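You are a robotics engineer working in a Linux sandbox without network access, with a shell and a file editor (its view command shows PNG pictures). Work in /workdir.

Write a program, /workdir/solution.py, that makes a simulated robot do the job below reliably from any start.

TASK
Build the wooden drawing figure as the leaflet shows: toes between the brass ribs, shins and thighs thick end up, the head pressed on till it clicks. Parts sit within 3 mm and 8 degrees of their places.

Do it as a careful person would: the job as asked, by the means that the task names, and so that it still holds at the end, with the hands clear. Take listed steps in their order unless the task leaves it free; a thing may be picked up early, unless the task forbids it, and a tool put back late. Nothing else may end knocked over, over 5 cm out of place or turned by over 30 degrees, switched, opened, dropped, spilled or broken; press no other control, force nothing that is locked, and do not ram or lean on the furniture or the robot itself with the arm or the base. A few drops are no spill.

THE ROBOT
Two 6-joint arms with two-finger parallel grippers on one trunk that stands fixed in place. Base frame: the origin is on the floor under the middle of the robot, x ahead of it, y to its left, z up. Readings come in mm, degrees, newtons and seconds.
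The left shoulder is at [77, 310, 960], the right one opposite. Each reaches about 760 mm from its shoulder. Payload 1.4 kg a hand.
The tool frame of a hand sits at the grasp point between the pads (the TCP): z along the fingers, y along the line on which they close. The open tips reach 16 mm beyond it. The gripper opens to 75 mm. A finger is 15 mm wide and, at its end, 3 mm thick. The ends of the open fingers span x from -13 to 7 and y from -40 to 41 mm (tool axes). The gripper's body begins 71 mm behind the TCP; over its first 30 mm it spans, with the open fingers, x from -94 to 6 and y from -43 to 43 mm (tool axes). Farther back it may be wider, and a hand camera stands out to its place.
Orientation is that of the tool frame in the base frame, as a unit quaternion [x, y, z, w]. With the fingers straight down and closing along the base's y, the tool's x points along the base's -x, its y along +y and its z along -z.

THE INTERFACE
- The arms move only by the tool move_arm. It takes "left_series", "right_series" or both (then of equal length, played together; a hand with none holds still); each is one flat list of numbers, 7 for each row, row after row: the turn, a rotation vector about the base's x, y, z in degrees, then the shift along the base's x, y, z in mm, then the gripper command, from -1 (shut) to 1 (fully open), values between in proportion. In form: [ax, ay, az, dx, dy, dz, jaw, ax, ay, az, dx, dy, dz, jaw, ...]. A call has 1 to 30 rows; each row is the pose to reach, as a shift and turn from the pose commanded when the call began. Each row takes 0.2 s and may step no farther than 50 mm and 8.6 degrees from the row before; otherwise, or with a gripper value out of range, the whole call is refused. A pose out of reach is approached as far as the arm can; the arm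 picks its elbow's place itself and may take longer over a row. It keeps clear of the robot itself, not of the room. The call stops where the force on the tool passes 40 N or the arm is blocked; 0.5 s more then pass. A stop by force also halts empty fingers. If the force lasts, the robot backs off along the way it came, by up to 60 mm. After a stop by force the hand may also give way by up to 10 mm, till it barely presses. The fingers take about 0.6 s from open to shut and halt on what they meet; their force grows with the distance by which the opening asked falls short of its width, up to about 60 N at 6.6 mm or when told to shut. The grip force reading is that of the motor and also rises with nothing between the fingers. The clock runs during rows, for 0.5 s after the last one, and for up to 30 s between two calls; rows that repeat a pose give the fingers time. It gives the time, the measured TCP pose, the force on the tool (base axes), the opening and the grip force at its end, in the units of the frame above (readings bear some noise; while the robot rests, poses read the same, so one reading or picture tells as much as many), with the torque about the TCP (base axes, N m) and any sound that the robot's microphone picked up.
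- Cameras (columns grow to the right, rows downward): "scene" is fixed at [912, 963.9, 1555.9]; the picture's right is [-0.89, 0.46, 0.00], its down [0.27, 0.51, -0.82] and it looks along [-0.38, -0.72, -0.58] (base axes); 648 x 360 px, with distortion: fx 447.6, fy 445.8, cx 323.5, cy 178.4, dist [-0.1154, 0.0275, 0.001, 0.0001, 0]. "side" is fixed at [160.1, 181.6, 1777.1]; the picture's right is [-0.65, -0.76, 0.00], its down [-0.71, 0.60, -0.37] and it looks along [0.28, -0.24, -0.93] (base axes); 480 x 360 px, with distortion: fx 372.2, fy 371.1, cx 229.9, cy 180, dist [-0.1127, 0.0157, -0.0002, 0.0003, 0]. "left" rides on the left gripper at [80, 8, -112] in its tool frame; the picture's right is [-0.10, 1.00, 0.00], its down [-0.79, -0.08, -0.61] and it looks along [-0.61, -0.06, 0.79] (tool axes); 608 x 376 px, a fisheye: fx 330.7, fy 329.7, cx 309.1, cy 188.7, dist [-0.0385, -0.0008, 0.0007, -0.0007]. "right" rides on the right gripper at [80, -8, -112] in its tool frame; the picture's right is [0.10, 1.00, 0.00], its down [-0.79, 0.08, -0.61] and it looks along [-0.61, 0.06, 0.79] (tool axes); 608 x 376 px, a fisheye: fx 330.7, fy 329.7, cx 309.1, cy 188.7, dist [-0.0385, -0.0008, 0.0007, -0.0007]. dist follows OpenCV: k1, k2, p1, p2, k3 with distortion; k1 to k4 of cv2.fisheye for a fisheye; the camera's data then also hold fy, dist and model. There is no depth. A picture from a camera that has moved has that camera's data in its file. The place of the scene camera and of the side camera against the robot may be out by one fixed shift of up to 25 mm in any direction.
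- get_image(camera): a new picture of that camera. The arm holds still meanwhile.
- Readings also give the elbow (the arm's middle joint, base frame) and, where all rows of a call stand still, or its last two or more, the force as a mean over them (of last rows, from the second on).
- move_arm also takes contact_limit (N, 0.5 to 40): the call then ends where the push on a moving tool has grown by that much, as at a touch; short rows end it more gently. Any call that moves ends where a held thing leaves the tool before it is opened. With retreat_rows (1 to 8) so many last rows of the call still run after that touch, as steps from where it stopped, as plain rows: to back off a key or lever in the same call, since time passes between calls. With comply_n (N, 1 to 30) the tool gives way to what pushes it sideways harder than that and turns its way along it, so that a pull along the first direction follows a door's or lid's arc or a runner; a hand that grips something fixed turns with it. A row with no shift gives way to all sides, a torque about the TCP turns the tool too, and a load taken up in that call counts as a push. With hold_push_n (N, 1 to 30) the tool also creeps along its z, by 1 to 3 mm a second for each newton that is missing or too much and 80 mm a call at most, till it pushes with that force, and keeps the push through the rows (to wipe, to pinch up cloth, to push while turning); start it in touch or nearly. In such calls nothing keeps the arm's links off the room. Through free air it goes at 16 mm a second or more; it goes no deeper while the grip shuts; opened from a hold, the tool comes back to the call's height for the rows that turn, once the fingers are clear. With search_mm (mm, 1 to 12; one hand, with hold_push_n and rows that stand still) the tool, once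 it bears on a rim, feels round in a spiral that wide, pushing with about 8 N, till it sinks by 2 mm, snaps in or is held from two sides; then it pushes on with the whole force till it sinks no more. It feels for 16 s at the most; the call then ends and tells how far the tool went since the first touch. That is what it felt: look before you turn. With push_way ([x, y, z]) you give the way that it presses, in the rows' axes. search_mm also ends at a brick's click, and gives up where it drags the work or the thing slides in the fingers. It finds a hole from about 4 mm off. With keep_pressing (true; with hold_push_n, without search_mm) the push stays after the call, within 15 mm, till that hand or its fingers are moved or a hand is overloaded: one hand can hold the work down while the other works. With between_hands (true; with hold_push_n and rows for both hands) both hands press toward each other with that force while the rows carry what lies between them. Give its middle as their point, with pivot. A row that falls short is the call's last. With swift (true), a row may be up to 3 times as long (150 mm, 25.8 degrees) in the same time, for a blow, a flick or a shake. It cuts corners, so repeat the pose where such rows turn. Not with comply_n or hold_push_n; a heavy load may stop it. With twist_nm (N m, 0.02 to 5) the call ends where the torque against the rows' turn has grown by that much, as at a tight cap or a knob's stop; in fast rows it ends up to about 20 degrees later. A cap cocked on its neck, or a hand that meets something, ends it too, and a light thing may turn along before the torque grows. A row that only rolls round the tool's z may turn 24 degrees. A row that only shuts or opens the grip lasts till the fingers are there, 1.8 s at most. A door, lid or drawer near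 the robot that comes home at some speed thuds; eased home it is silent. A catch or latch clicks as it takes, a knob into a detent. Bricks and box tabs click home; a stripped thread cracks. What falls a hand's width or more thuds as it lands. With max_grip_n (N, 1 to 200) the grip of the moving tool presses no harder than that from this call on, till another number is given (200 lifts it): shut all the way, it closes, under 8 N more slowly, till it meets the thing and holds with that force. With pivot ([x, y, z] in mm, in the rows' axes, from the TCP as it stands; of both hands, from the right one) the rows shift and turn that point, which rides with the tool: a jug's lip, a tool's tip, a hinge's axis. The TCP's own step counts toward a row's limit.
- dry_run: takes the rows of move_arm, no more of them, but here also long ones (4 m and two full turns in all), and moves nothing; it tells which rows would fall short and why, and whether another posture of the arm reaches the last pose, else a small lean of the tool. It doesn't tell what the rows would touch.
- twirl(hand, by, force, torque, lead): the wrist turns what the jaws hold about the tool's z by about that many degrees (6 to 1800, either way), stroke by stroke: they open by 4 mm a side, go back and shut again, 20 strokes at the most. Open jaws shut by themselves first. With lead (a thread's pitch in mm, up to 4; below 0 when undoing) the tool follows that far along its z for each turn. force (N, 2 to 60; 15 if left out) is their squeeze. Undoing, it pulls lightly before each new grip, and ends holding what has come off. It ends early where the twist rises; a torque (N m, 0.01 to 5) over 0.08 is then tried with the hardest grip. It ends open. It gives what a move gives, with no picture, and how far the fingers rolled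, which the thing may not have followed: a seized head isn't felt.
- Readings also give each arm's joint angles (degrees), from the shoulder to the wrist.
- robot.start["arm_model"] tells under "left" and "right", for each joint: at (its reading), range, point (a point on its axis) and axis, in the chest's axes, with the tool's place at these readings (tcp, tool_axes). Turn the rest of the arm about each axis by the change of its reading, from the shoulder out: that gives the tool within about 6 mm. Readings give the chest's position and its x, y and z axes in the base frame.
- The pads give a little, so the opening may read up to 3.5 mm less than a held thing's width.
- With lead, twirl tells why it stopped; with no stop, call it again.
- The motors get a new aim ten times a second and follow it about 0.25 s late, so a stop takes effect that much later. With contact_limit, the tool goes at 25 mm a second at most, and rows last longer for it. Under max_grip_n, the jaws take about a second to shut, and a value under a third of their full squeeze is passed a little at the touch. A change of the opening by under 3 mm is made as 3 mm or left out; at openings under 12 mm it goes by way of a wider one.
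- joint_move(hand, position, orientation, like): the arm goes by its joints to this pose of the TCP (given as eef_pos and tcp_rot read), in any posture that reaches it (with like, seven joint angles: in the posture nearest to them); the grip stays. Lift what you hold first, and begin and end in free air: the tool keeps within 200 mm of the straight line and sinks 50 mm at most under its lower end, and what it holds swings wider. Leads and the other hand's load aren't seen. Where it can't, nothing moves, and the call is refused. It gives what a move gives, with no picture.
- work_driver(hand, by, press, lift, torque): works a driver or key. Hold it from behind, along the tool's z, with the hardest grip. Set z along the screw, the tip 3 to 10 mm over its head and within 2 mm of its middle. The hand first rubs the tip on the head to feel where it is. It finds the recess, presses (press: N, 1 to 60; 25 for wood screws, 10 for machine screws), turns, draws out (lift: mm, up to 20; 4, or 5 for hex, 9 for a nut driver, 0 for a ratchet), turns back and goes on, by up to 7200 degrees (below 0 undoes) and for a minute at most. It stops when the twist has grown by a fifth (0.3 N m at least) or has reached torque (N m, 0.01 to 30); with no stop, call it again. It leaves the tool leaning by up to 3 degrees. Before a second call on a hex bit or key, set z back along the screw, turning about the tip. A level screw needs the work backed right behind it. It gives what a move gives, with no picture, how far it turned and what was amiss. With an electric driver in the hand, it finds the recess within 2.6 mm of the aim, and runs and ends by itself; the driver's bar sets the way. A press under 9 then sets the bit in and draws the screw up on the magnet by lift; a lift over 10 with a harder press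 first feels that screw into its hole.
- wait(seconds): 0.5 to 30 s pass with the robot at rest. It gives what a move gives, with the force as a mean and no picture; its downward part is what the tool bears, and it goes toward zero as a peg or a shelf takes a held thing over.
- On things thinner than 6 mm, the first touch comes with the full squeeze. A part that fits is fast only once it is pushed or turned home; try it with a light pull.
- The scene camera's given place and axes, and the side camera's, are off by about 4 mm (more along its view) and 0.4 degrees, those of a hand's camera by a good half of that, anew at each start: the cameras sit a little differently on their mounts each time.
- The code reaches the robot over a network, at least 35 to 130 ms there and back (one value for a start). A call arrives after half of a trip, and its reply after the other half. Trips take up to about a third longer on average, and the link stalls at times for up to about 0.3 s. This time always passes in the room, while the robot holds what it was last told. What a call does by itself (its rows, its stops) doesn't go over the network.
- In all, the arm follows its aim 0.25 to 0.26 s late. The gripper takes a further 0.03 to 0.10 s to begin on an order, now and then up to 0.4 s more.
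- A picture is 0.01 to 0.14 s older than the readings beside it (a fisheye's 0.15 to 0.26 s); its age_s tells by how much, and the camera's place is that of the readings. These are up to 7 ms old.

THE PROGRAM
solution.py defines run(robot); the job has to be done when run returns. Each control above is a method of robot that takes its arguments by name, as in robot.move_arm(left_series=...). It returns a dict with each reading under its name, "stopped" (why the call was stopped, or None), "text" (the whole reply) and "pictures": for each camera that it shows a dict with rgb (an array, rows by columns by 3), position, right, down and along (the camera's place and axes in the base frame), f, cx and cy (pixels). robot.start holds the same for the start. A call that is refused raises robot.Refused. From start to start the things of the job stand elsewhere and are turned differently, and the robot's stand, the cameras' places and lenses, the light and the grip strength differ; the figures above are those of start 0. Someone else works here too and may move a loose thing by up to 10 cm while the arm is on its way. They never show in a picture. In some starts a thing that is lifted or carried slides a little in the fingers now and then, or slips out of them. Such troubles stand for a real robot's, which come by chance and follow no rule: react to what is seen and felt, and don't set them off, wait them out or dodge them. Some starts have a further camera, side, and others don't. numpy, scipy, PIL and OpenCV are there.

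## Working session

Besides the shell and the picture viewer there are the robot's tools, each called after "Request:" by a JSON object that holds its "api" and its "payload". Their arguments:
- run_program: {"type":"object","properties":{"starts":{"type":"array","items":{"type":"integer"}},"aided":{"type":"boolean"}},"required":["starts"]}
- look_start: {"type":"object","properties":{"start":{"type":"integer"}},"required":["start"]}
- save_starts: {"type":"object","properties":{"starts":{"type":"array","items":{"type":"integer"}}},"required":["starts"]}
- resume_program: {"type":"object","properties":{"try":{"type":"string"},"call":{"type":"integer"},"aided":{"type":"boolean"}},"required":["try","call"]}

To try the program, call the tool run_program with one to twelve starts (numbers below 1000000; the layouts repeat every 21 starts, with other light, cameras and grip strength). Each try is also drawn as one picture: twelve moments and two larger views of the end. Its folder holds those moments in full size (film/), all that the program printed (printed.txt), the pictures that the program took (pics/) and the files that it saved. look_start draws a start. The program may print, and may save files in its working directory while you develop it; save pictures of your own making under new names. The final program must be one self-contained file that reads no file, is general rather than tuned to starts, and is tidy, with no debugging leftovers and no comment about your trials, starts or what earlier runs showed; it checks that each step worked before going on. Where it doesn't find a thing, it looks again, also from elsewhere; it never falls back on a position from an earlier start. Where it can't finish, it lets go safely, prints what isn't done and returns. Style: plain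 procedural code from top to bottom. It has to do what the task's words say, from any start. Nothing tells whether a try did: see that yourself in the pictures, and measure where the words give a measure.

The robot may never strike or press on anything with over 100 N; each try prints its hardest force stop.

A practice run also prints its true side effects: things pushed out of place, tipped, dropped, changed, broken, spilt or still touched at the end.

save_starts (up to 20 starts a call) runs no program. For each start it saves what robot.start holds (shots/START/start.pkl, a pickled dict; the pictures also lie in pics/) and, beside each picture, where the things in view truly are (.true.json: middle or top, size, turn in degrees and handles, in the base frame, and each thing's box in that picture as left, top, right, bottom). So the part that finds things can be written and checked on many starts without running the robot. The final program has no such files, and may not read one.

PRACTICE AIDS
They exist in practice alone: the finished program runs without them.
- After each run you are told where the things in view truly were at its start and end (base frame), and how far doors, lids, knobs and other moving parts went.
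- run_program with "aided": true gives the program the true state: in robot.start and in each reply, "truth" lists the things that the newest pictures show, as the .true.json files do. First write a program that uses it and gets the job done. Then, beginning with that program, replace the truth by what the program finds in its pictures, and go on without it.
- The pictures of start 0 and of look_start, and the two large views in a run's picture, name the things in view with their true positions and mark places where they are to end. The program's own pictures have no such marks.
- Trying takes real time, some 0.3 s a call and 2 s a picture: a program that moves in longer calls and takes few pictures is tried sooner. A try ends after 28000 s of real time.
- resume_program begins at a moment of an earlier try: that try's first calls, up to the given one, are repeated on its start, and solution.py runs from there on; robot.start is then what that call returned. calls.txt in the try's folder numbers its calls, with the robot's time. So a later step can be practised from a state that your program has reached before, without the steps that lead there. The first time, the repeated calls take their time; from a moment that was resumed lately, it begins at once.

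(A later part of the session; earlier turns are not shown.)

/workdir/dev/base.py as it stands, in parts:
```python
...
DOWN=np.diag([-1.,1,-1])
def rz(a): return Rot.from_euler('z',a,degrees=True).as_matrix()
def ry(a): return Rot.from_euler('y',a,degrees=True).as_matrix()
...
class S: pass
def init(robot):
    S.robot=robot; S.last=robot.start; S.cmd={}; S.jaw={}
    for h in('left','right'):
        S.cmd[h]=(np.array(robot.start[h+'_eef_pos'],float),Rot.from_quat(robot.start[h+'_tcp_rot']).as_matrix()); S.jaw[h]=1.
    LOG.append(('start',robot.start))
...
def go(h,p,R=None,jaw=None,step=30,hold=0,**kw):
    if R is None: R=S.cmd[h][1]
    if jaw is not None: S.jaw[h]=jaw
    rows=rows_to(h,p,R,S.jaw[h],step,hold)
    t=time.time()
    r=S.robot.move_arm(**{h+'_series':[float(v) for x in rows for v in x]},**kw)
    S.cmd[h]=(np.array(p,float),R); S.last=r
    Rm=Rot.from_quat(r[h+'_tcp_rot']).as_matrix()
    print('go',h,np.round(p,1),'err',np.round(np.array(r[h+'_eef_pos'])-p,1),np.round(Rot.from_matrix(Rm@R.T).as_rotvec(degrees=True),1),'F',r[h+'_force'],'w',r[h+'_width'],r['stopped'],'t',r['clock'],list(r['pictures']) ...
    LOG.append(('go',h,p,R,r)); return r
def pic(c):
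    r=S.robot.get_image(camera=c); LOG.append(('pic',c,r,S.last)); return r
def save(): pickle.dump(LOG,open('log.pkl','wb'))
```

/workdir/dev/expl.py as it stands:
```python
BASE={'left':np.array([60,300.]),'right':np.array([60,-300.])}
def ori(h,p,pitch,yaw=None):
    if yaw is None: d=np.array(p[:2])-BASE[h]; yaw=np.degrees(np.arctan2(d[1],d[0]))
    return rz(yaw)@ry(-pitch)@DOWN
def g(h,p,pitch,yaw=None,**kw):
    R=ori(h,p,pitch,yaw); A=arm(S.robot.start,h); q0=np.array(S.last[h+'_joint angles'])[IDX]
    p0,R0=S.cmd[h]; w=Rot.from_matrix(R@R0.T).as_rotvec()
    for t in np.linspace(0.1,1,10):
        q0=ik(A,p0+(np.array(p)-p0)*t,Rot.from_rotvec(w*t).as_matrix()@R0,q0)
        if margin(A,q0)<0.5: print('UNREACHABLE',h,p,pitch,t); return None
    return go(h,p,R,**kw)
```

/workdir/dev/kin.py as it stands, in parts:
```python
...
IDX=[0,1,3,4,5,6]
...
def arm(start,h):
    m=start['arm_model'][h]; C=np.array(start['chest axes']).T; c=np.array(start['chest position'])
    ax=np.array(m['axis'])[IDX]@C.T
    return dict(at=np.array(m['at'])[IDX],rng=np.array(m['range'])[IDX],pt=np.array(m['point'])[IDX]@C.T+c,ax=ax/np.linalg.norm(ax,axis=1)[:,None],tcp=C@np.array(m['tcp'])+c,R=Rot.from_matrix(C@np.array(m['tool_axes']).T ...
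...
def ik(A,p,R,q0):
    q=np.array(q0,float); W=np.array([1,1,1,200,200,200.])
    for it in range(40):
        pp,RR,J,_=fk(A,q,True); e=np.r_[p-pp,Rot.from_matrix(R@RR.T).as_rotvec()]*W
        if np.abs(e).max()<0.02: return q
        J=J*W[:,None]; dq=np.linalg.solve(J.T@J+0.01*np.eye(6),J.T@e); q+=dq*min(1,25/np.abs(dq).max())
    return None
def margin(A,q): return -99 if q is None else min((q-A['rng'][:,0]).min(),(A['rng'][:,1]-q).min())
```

View /workdir/pics/top0.png

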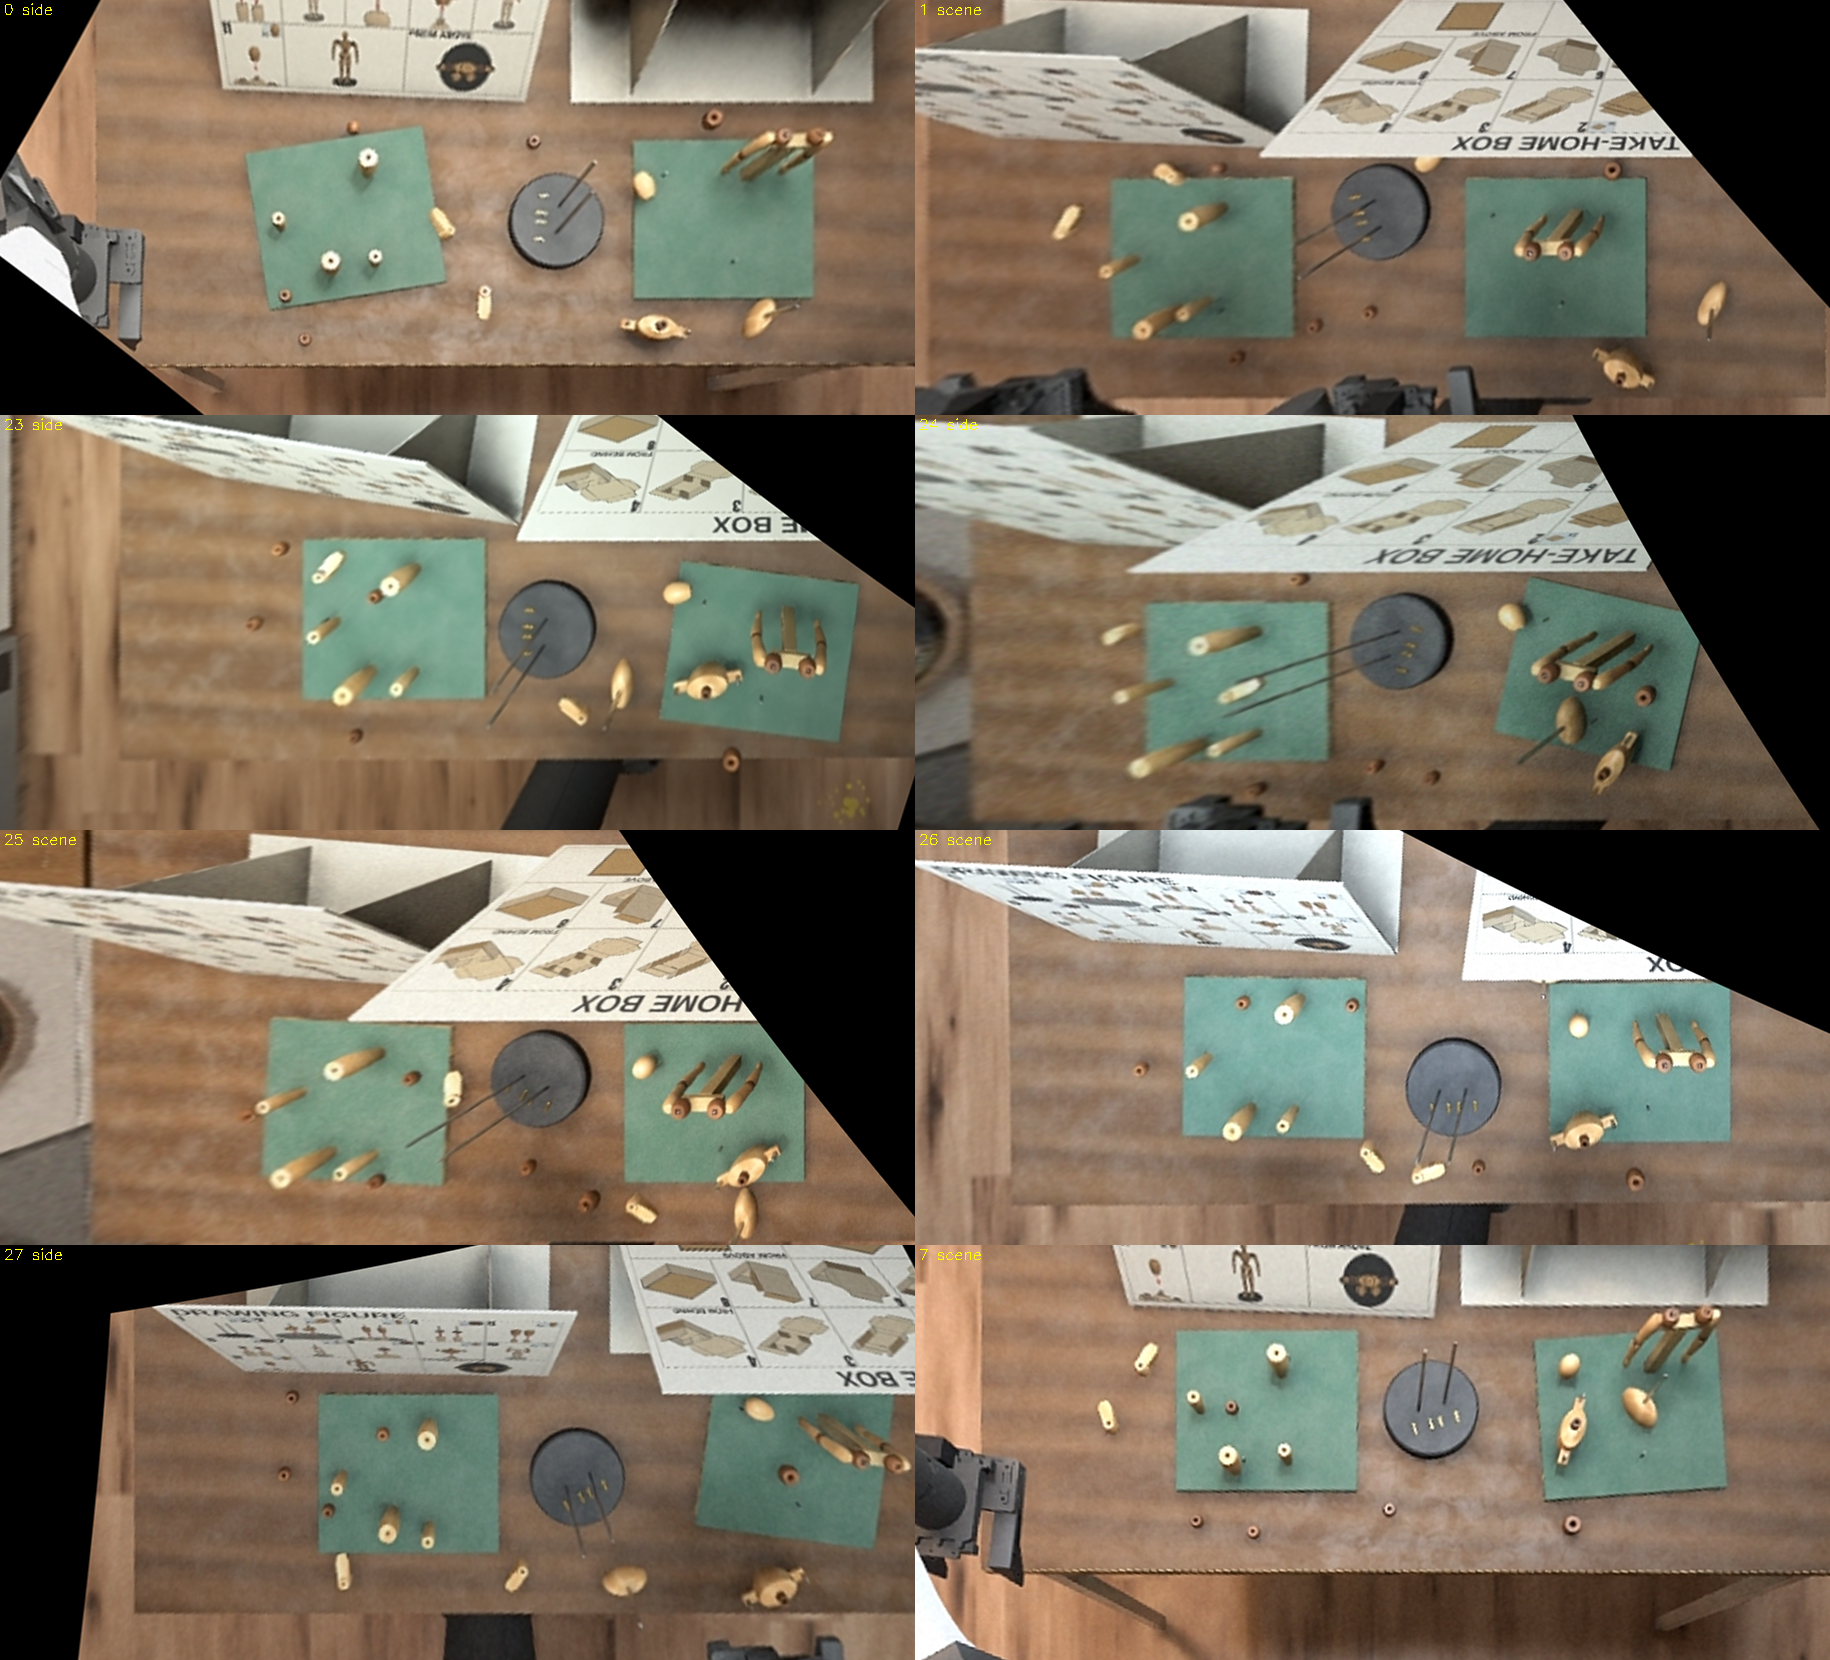

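View /workdir/pics/top1.png

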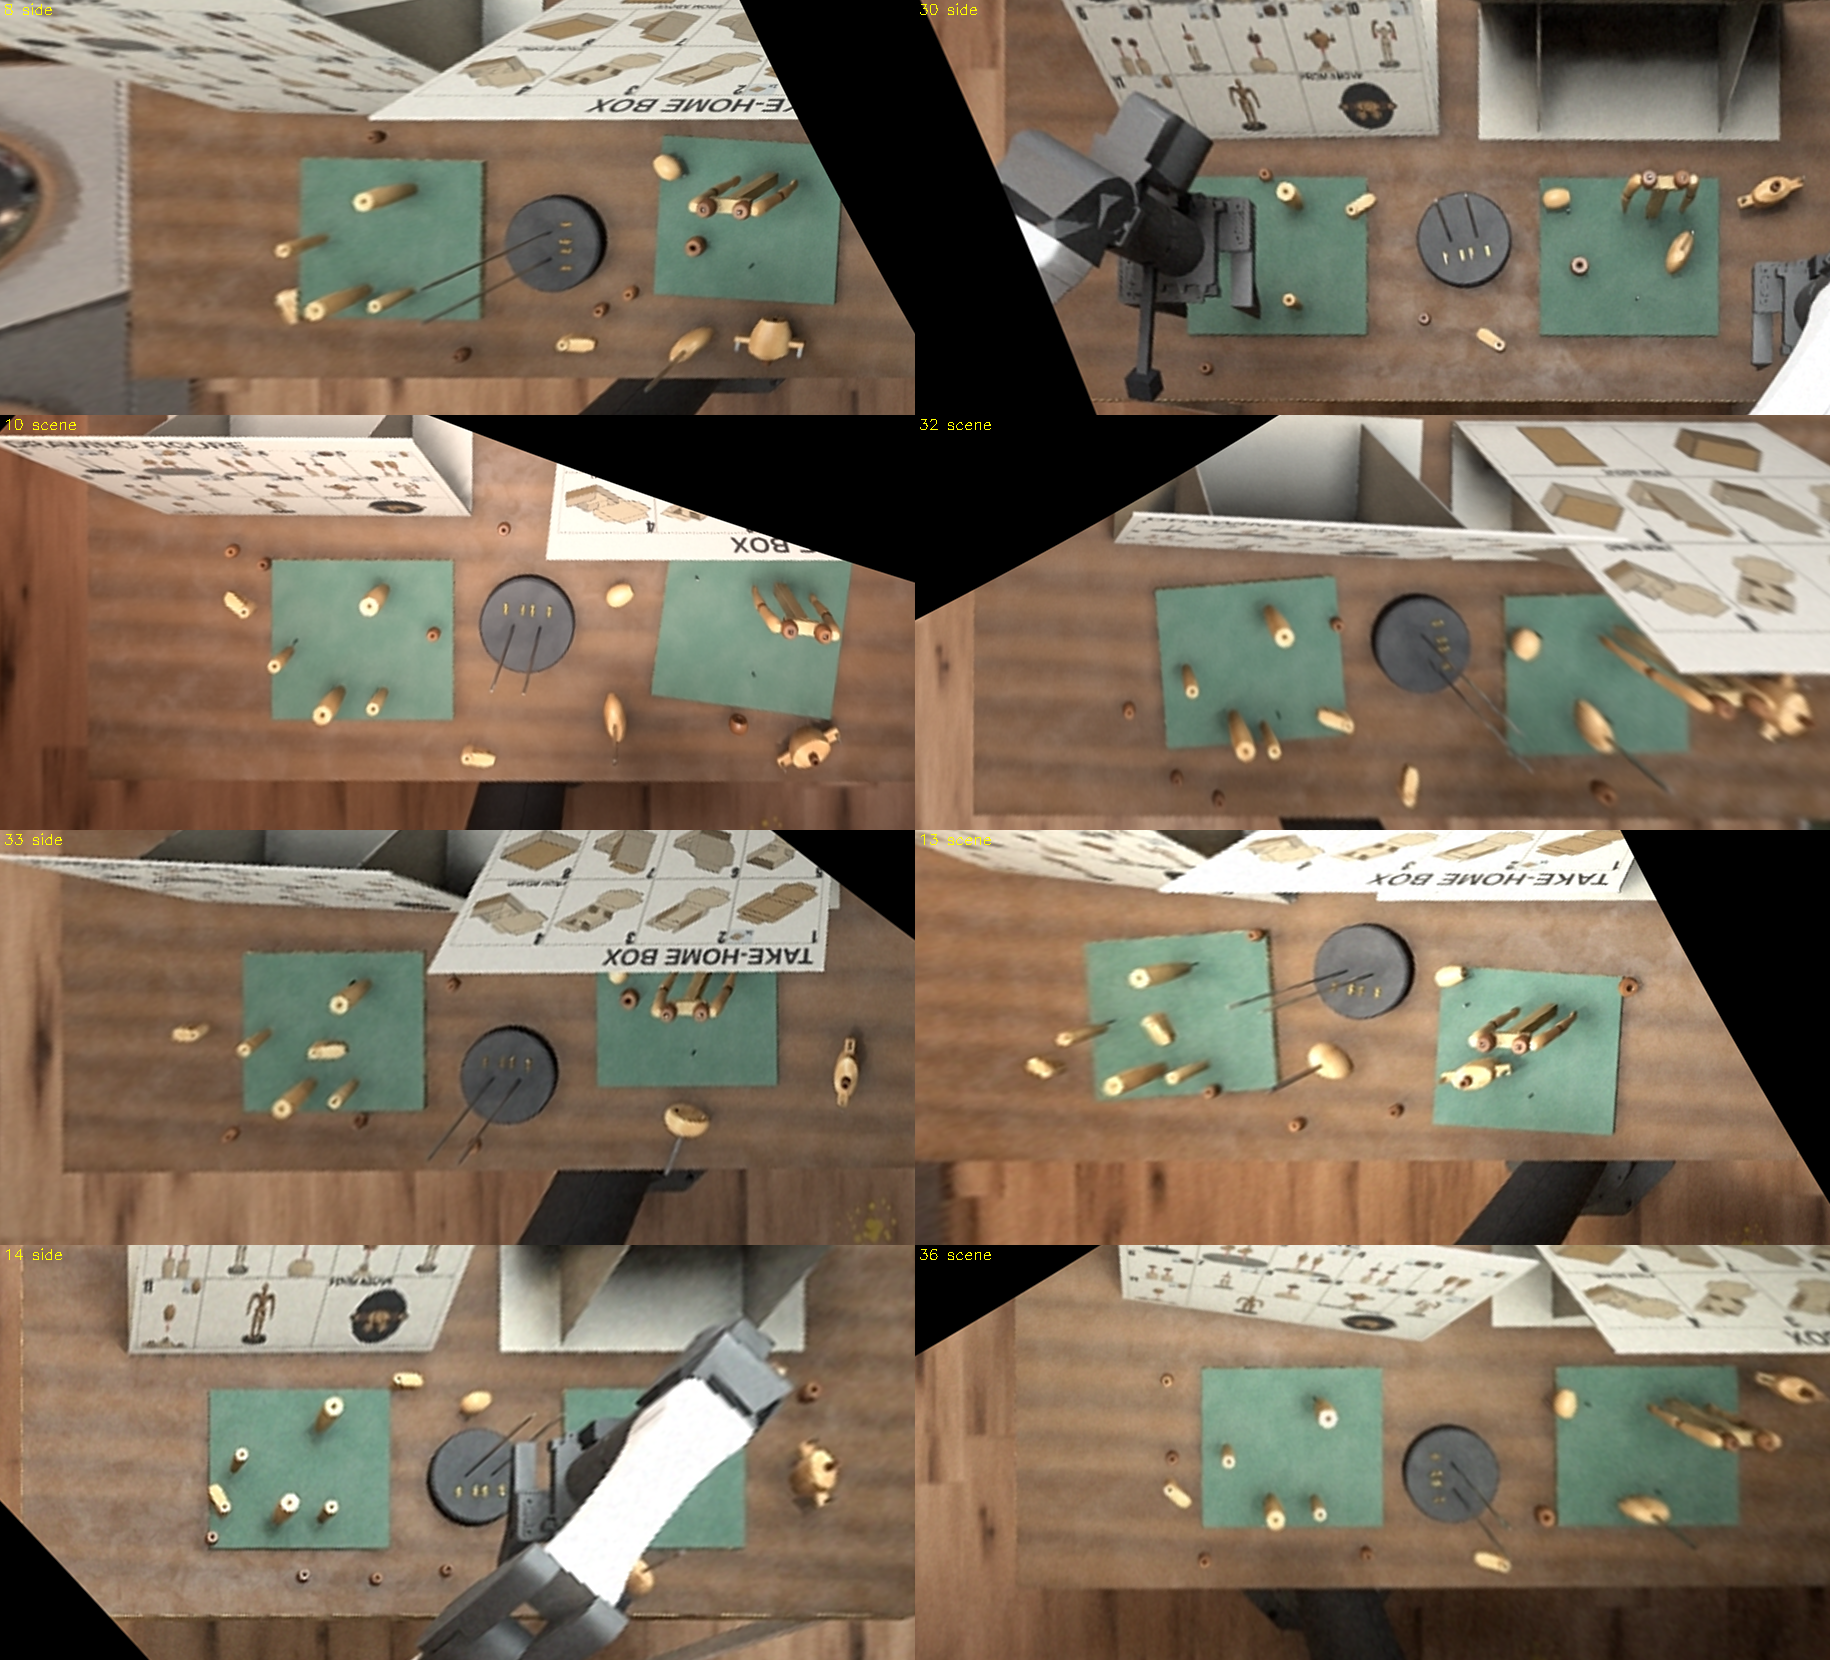

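View /workdir/pics/top2.png

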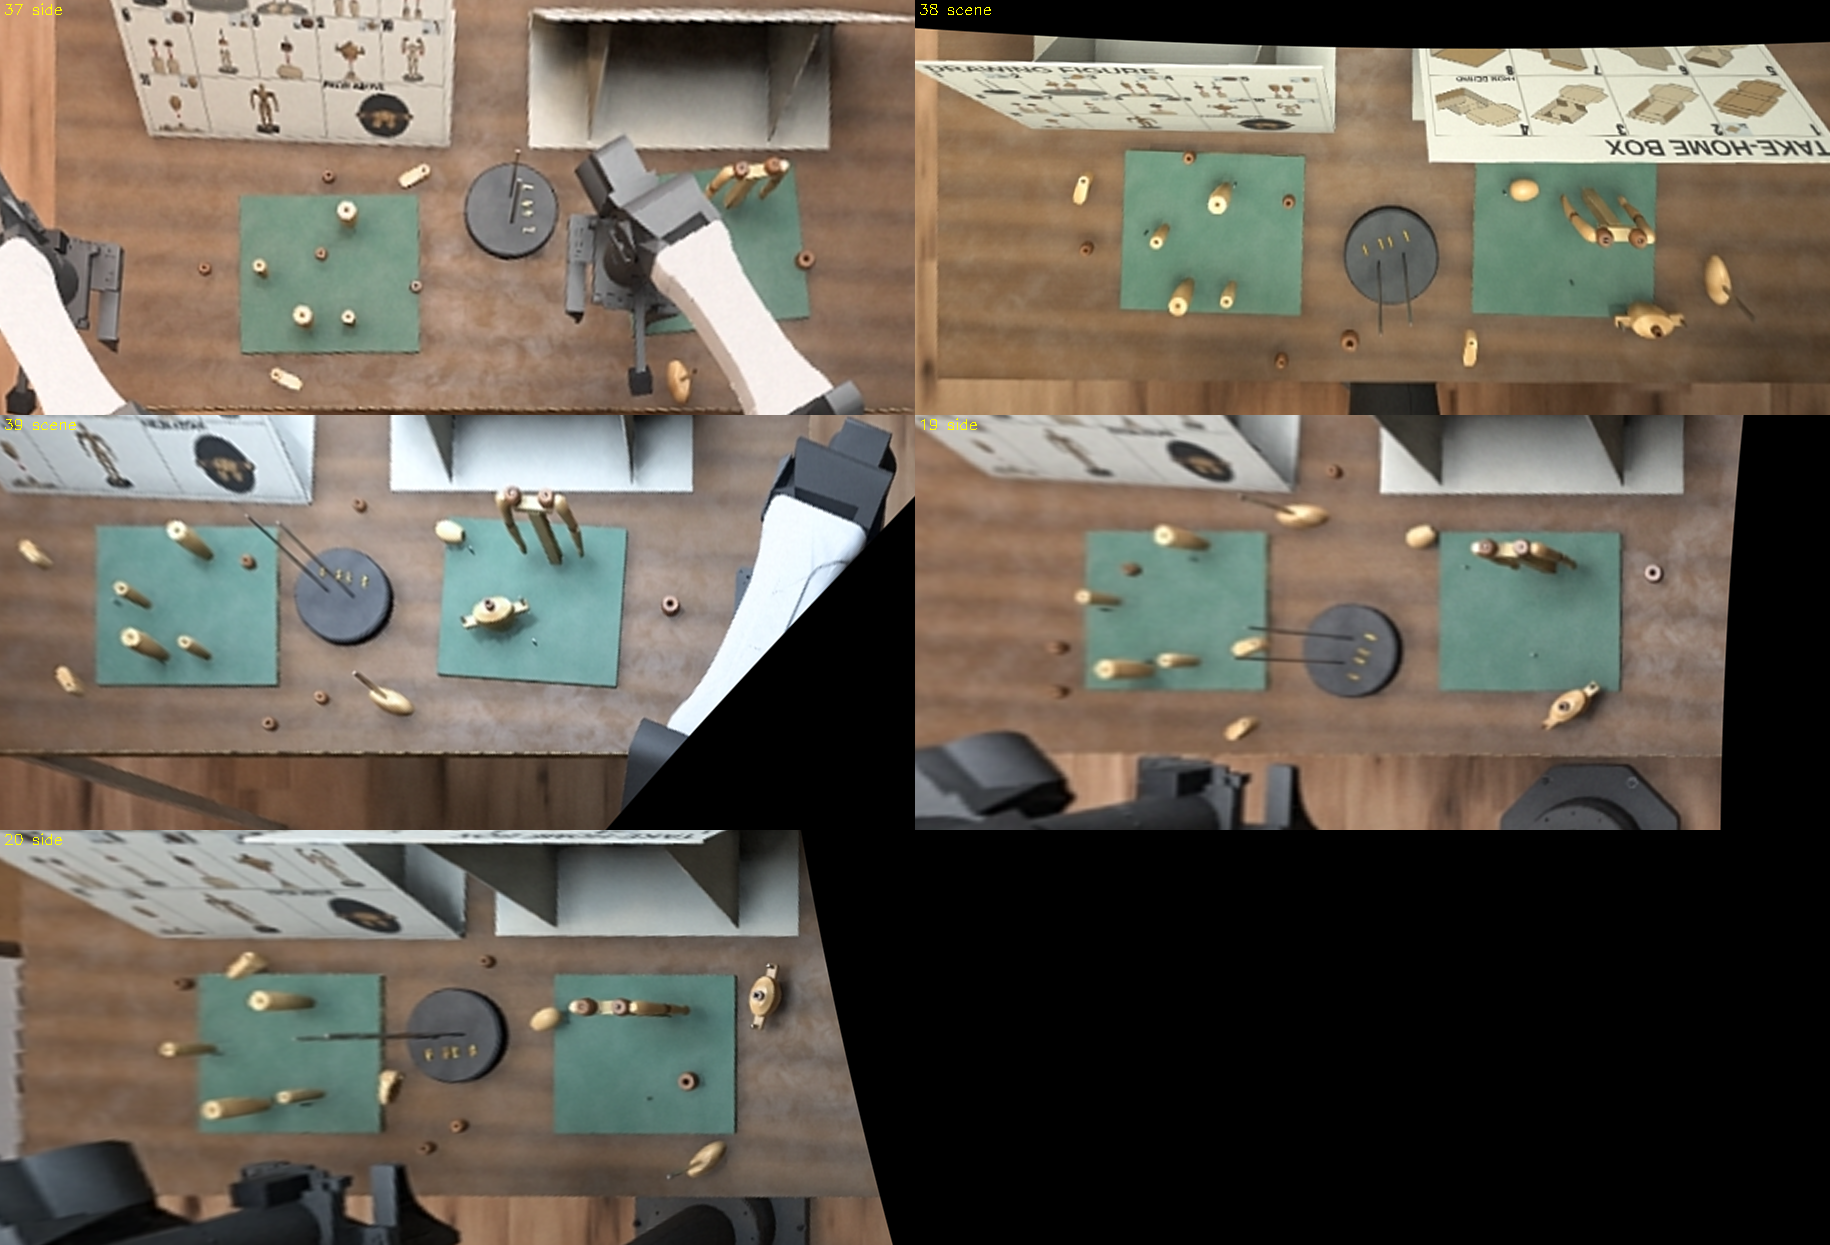

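```bash
cd /workdir; sed -i "s/^    print('go'/    if 0: print('go'/" dev/base.py; cat dev/base.py dev/kin.py dev/expl.py > solution.py; cat >> solution.py <<'E'
def gq(h,p,R,**kw):
    A=arm(S.robot.start,h); q0=np.array(S.last[h+'_joint angles'])[IDX]
    p0,R0=S.cmd[h]; w=Rot.from_matrix(R@R0.T).as_rotvec()
    for t in np.linspace(0.1,1,10):
        q0=ik(A,p0+(np.array(p)-p0)*t,Rot.from_rotvec(w*t).as_matrix()@R0,q0)
        if margin(A,q0)<2: return None
    if np.linalg.norm(np.array(p)-p0)>800: return None
    return go(h,p,R,**kw)
def run(robot):
    init(robot); rng=np.random.default_rng(1)
    g('left',[250,520,1000],10); g('right',[250,-520,1000],10)
    for h,sg in(('left',1),('right',-1)):
        n=0
        while n<36:
            p=np.array([rng.uniform(230,560),sg*rng.uniform(-100,520),rng.uniform(950,1020)])
            d=p[:2]-BASE[h]; yaw=np.degrees(np.arctan2(d[1],d[0]))
            R=rz(yaw+rng.uniform(-35,35))@ry(-rng.uniform(-10,45))@rz(rng.uniform(-70,70)*(rng.random()<.5))@DOWN
            if gq(h,p,R) is not None: pic(h); n+=1
        g(h,[400,sg*100,980],30)
        R=S.cmd[h][1]; p=S.cmd[h][0]
        for ax in range(3):
            for s in [2]*6+[-2]*12+[2]*6:
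                p=p+np.eye(3)[ax]*s; go(h,p,R)
        g(h,[250,sg*520,1000],10)
    save()
E
```

```text
(no output)
```

Request:
{"api": "run_program", "payload": {"starts": [0,5,9]}}

```text
start 0: the program ran to its end; ended at 321 s after 294 calls; force stops 0; side effects: none; picture: runs/006_start0/film.png
truly, at the start (base frame, mm): figure stand middle [477.0, -92.0, 817.0], turned 173.0 degrees; wooden foot middle [366.0, 7.0, 738.0], turned -91.0 degrees; wooden foot middle [474.0, 65.0, 745.0], turned 129.0 degrees; wooden shin middle [419.0, 159.0, 759.0], turned -81.0 degrees; wooden shin middle [470.0, 288.0, 759.0], turned -81.0 degrees; small joint ball middle [588.0, -62.0, 736.0], turned 114.0 degrees; small joint ball middle [315.0, 256.0, 736.0], turned -68.0 degrees; wooden thigh middle [545.0, 168.0, 766.0], turned 40.0 degrees; wooden thigh middle [410.0, 218.0, 766.0], turned -81.0 degrees; small joint ball middle [608.0, 188.0, 739.0], turned 90.0 degrees; small joint ball middle [374.0, 282.0, 745.0], turned 104.0 degrees; wooden pelvis middle [341.0, -372.0, 781.0], turned -31.0 degrees; large waist ball middle [618.0, -309.0, 738.0], turned -3.0 degrees; wooden chest middle [325.0, -221.0, 759.0], turned -98.0 degrees; wooden arm middle [540.0, -383.0, 811.0], turned -90.0 degrees; wooden arm middle [540.0, -328.0, 811.0], turned 90.0 degrees
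truly, at the end (base frame, mm): figure stand middle [477.0, -92.0, 817.0], turned 173.0 degrees; wooden foot middle [366.0, 7.0, 738.0], turned -91.0 degrees; wooden foot middle [474.0, 65.0, 745.0], turned 129.0 degrees; wooden shin middle [419.0, 159.0, 759.0], turned -81.0 degrees; wooden shin middle [470.0, 288.0, 759.0], turned -81.0 degrees; small joint ball middle [588.0, -62.0, 736.0], turned 114.0 degrees; small joint ball middle [315.0, 256.0, 736.0], turned -68.0 degrees; wooden thigh middle [545.0, 168.0, 766.0], turned 40.0 degrees; wooden thigh middle [410.0, 218.0, 766.0], turned -81.0 degrees; small joint ball middle [608.0, 188.0, 739.0], turned 90.0 degrees; small joint ball middle [374.0, 282.0, 745.0], turned 104.0 degrees; wooden pelvis middle [341.0, -372.0, 781.0], turned -31.0 degrees; large waist ball middle [618.0, -309.0, 738.0], turned -3.0 degrees; wooden chest middle [325.0, -221.0, 759.0], turned -98.0 degrees; wooden arm middle [540.0, -383.0, 811.0], turned -90.0 degrees; wooden arm middle [540.0, -328.0, 811.0], turned 90.0 degrees

start 5: the program ran to its end; ended at 341 s after 294 calls; force stops 0; side effects: none; picture: runs/006_start5/film.png
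truly, at the start (base frame, mm): figure stand middle [449.0, -69.0, 817.0], turned -87.0 degrees; wooden foot middle [350.0, 44.0, 738.0], turned -57.0 degrees; wooden foot middle [330.0, -33.0, 738.0], turned 12.0 degrees; wooden shin middle [419.0, 150.0, 759.0], turned -91.0 degrees; wooden shin middle [492.0, 268.0, 759.0], turned -91.0 degrees; small joint ball middle [335.0, -102.0, 736.0], turned -149.0 degrees; small joint ball middle [568.0, 216.0, 745.0], turned 140.0 degrees; wooden thigh middle [571.0, 141.0, 766.0], turned 92.0 degrees; wooden thigh middle [420.0, 210.0, 766.0], turned -91.0 degrees; small joint ball middle [474.0, 362.0, 736.0], turned -114.0 degrees; small joint ball middle [564.0, 68.0, 745.0], turned -27.0 degrees; wooden pelvis middle [607.0, -193.0, 781.0], turned -95.0 degrees; large waist ball middle [319.0, -318.0, 738.0], turned -152.0 degrees; wooden chest middle [404.0, -245.0, 768.0], turned -70.0 degrees; wooden arm middle [540.0, -383.0, 811.0], turned -90.0 degrees; wooden arm middle [540.0, -328.0, 811.0], turned 90.0 degrees
truly, at the end (base frame, mm): figure stand middle [449.0, -69.0, 817.0], turned -87.0 degrees; wooden foot middle [350.0, 44.0, 738.0], turned -57.0 degrees; wooden foot middle [330.0, -33.0, 738.0], turned 12.0 degrees; wooden shin middle [419.0, 150.0, 759.0], turned -91.0 degrees; wooden shin middle [492.0, 268.0, 759.0], turned -91.0 degrees; small joint ball middle [335.0, -102.0, 736.0], turned -149.0 degrees; small joint ball middle [568.0, 216.0, 745.0], turned 140.0 degrees; wooden thigh middle [571.0, 141.0, 766.0], turned 92.0 degrees; wooden thigh middle [420.0, 210.0, 766.0], turned -91.0 degrees; small joint ball middle [474.0, 362.0, 736.0], turned -114.0 degrees; small joint ball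 middle [564.0, 68.0, 745.0], turned -27.0 degrees; wooden pelvis middle [607.0, -193.0, 781.0], turned -95.0 degrees; large waist ball middle [319.0, -318.0, 738.0], turned -152.0 degrees; wooden chest middle [404.0, -245.0, 768.0], turned -70.0 degrees; wooden arm middle [540.0, -383.0, 811.0], turned -90.0 degrees; wooden arm middle [540.0, -328.0, 811.0], turned 90.0 degrees

start 9: the program ran to its end; ended at 333 s after 294 calls; force stops 0; side effects: none; picture: runs/006_start9/film.png
truly, at the start (base frame, mm): figure stand middle [452.0, -96.0, 817.0], turned -80.0 degrees; wooden foot middle [314.0, -133.0, 738.0], turned 145.0 degrees; wooden foot middle [497.0, 47.0, 747.0], turned 37.0 degrees; wooden shin middle [360.0, 135.0, 759.0], turned -90.0 degrees; wooden shin middle [444.0, 229.0, 759.0], turned 111.0 degrees; small joint ball middle [343.0, -40.0, 736.0], turned 17.0 degrees; small joint ball middle [273.0, 263.0, 736.0], turned 146.0 degrees; wooden thigh middle [500.0, 135.0, 766.0], turned -90.0 degrees; wooden thigh middle [360.0, 195.0, 766.0], turned -90.0 degrees; small joint ball middle [539.0, 178.0, 745.0], turned -99.0 degrees; small joint ball middle [443.0, 372.0, 736.0], turned -9.0 degrees; wooden pelvis middle [433.0, -393.0, 790.0], turned 155.0 degrees; large waist ball middle [414.0, -255.0, 747.0], turned 122.0 degrees; wooden chest middle [512.0, -515.0, 759.0], turned 109.0 degrees; wooden arm middle [490.0, -382.0, 811.0], turned -90.0 degrees; wooden arm middle [490.0, -328.0, 811.0], turned 90.0 degrees
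truly, at the end (base frame, mm): figure stand middle [452.0, -96.0, 817.0], turned -80.0 degrees; wooden foot middle [314.0, -133.0, 738.0], turned 145.0 degrees; wooden foot middle [497.0, 47.0, 747.0], turned 37.0 degrees; wooden shin middle [360.0, 135.0, 759.0], turned -90.0 degrees; wooden shin middle [444.0, 229.0, 759.0], turned 111.0 degrees; small joint ball middle [343.0, -40.0, 736.0], turned 17.0 degrees; small joint ball middle [273.0, 263.0, 736.0], turned 146.0 degrees; wooden thigh middle [500.0, 135.0, 766.0], turned -90.0 degrees; wooden thigh middle [360.0, 195.0, 766.0], turned -90.0 degrees; small joint ball middle [539.0, 178.0, 745.0], turned -99.0 degrees; small joint ball middle [443.0, 372.0, 736.0], turned -9.0 degrees; wooden pelvis middle [433.0, -393.0, 790.0], turned 155.0 degrees; large waist ball middle [414.0, -255.0, 747.0], turned 122.0 degrees; wooden chest middle [512.0, -515.0, 759.0], turned 109.0 degrees; wooden arm middle [490.0, -382.0, 811.0], turned -90.0 degrees; wooden arm middle [490.0, -328.0, 811.0], turned 90.0 degrees
```

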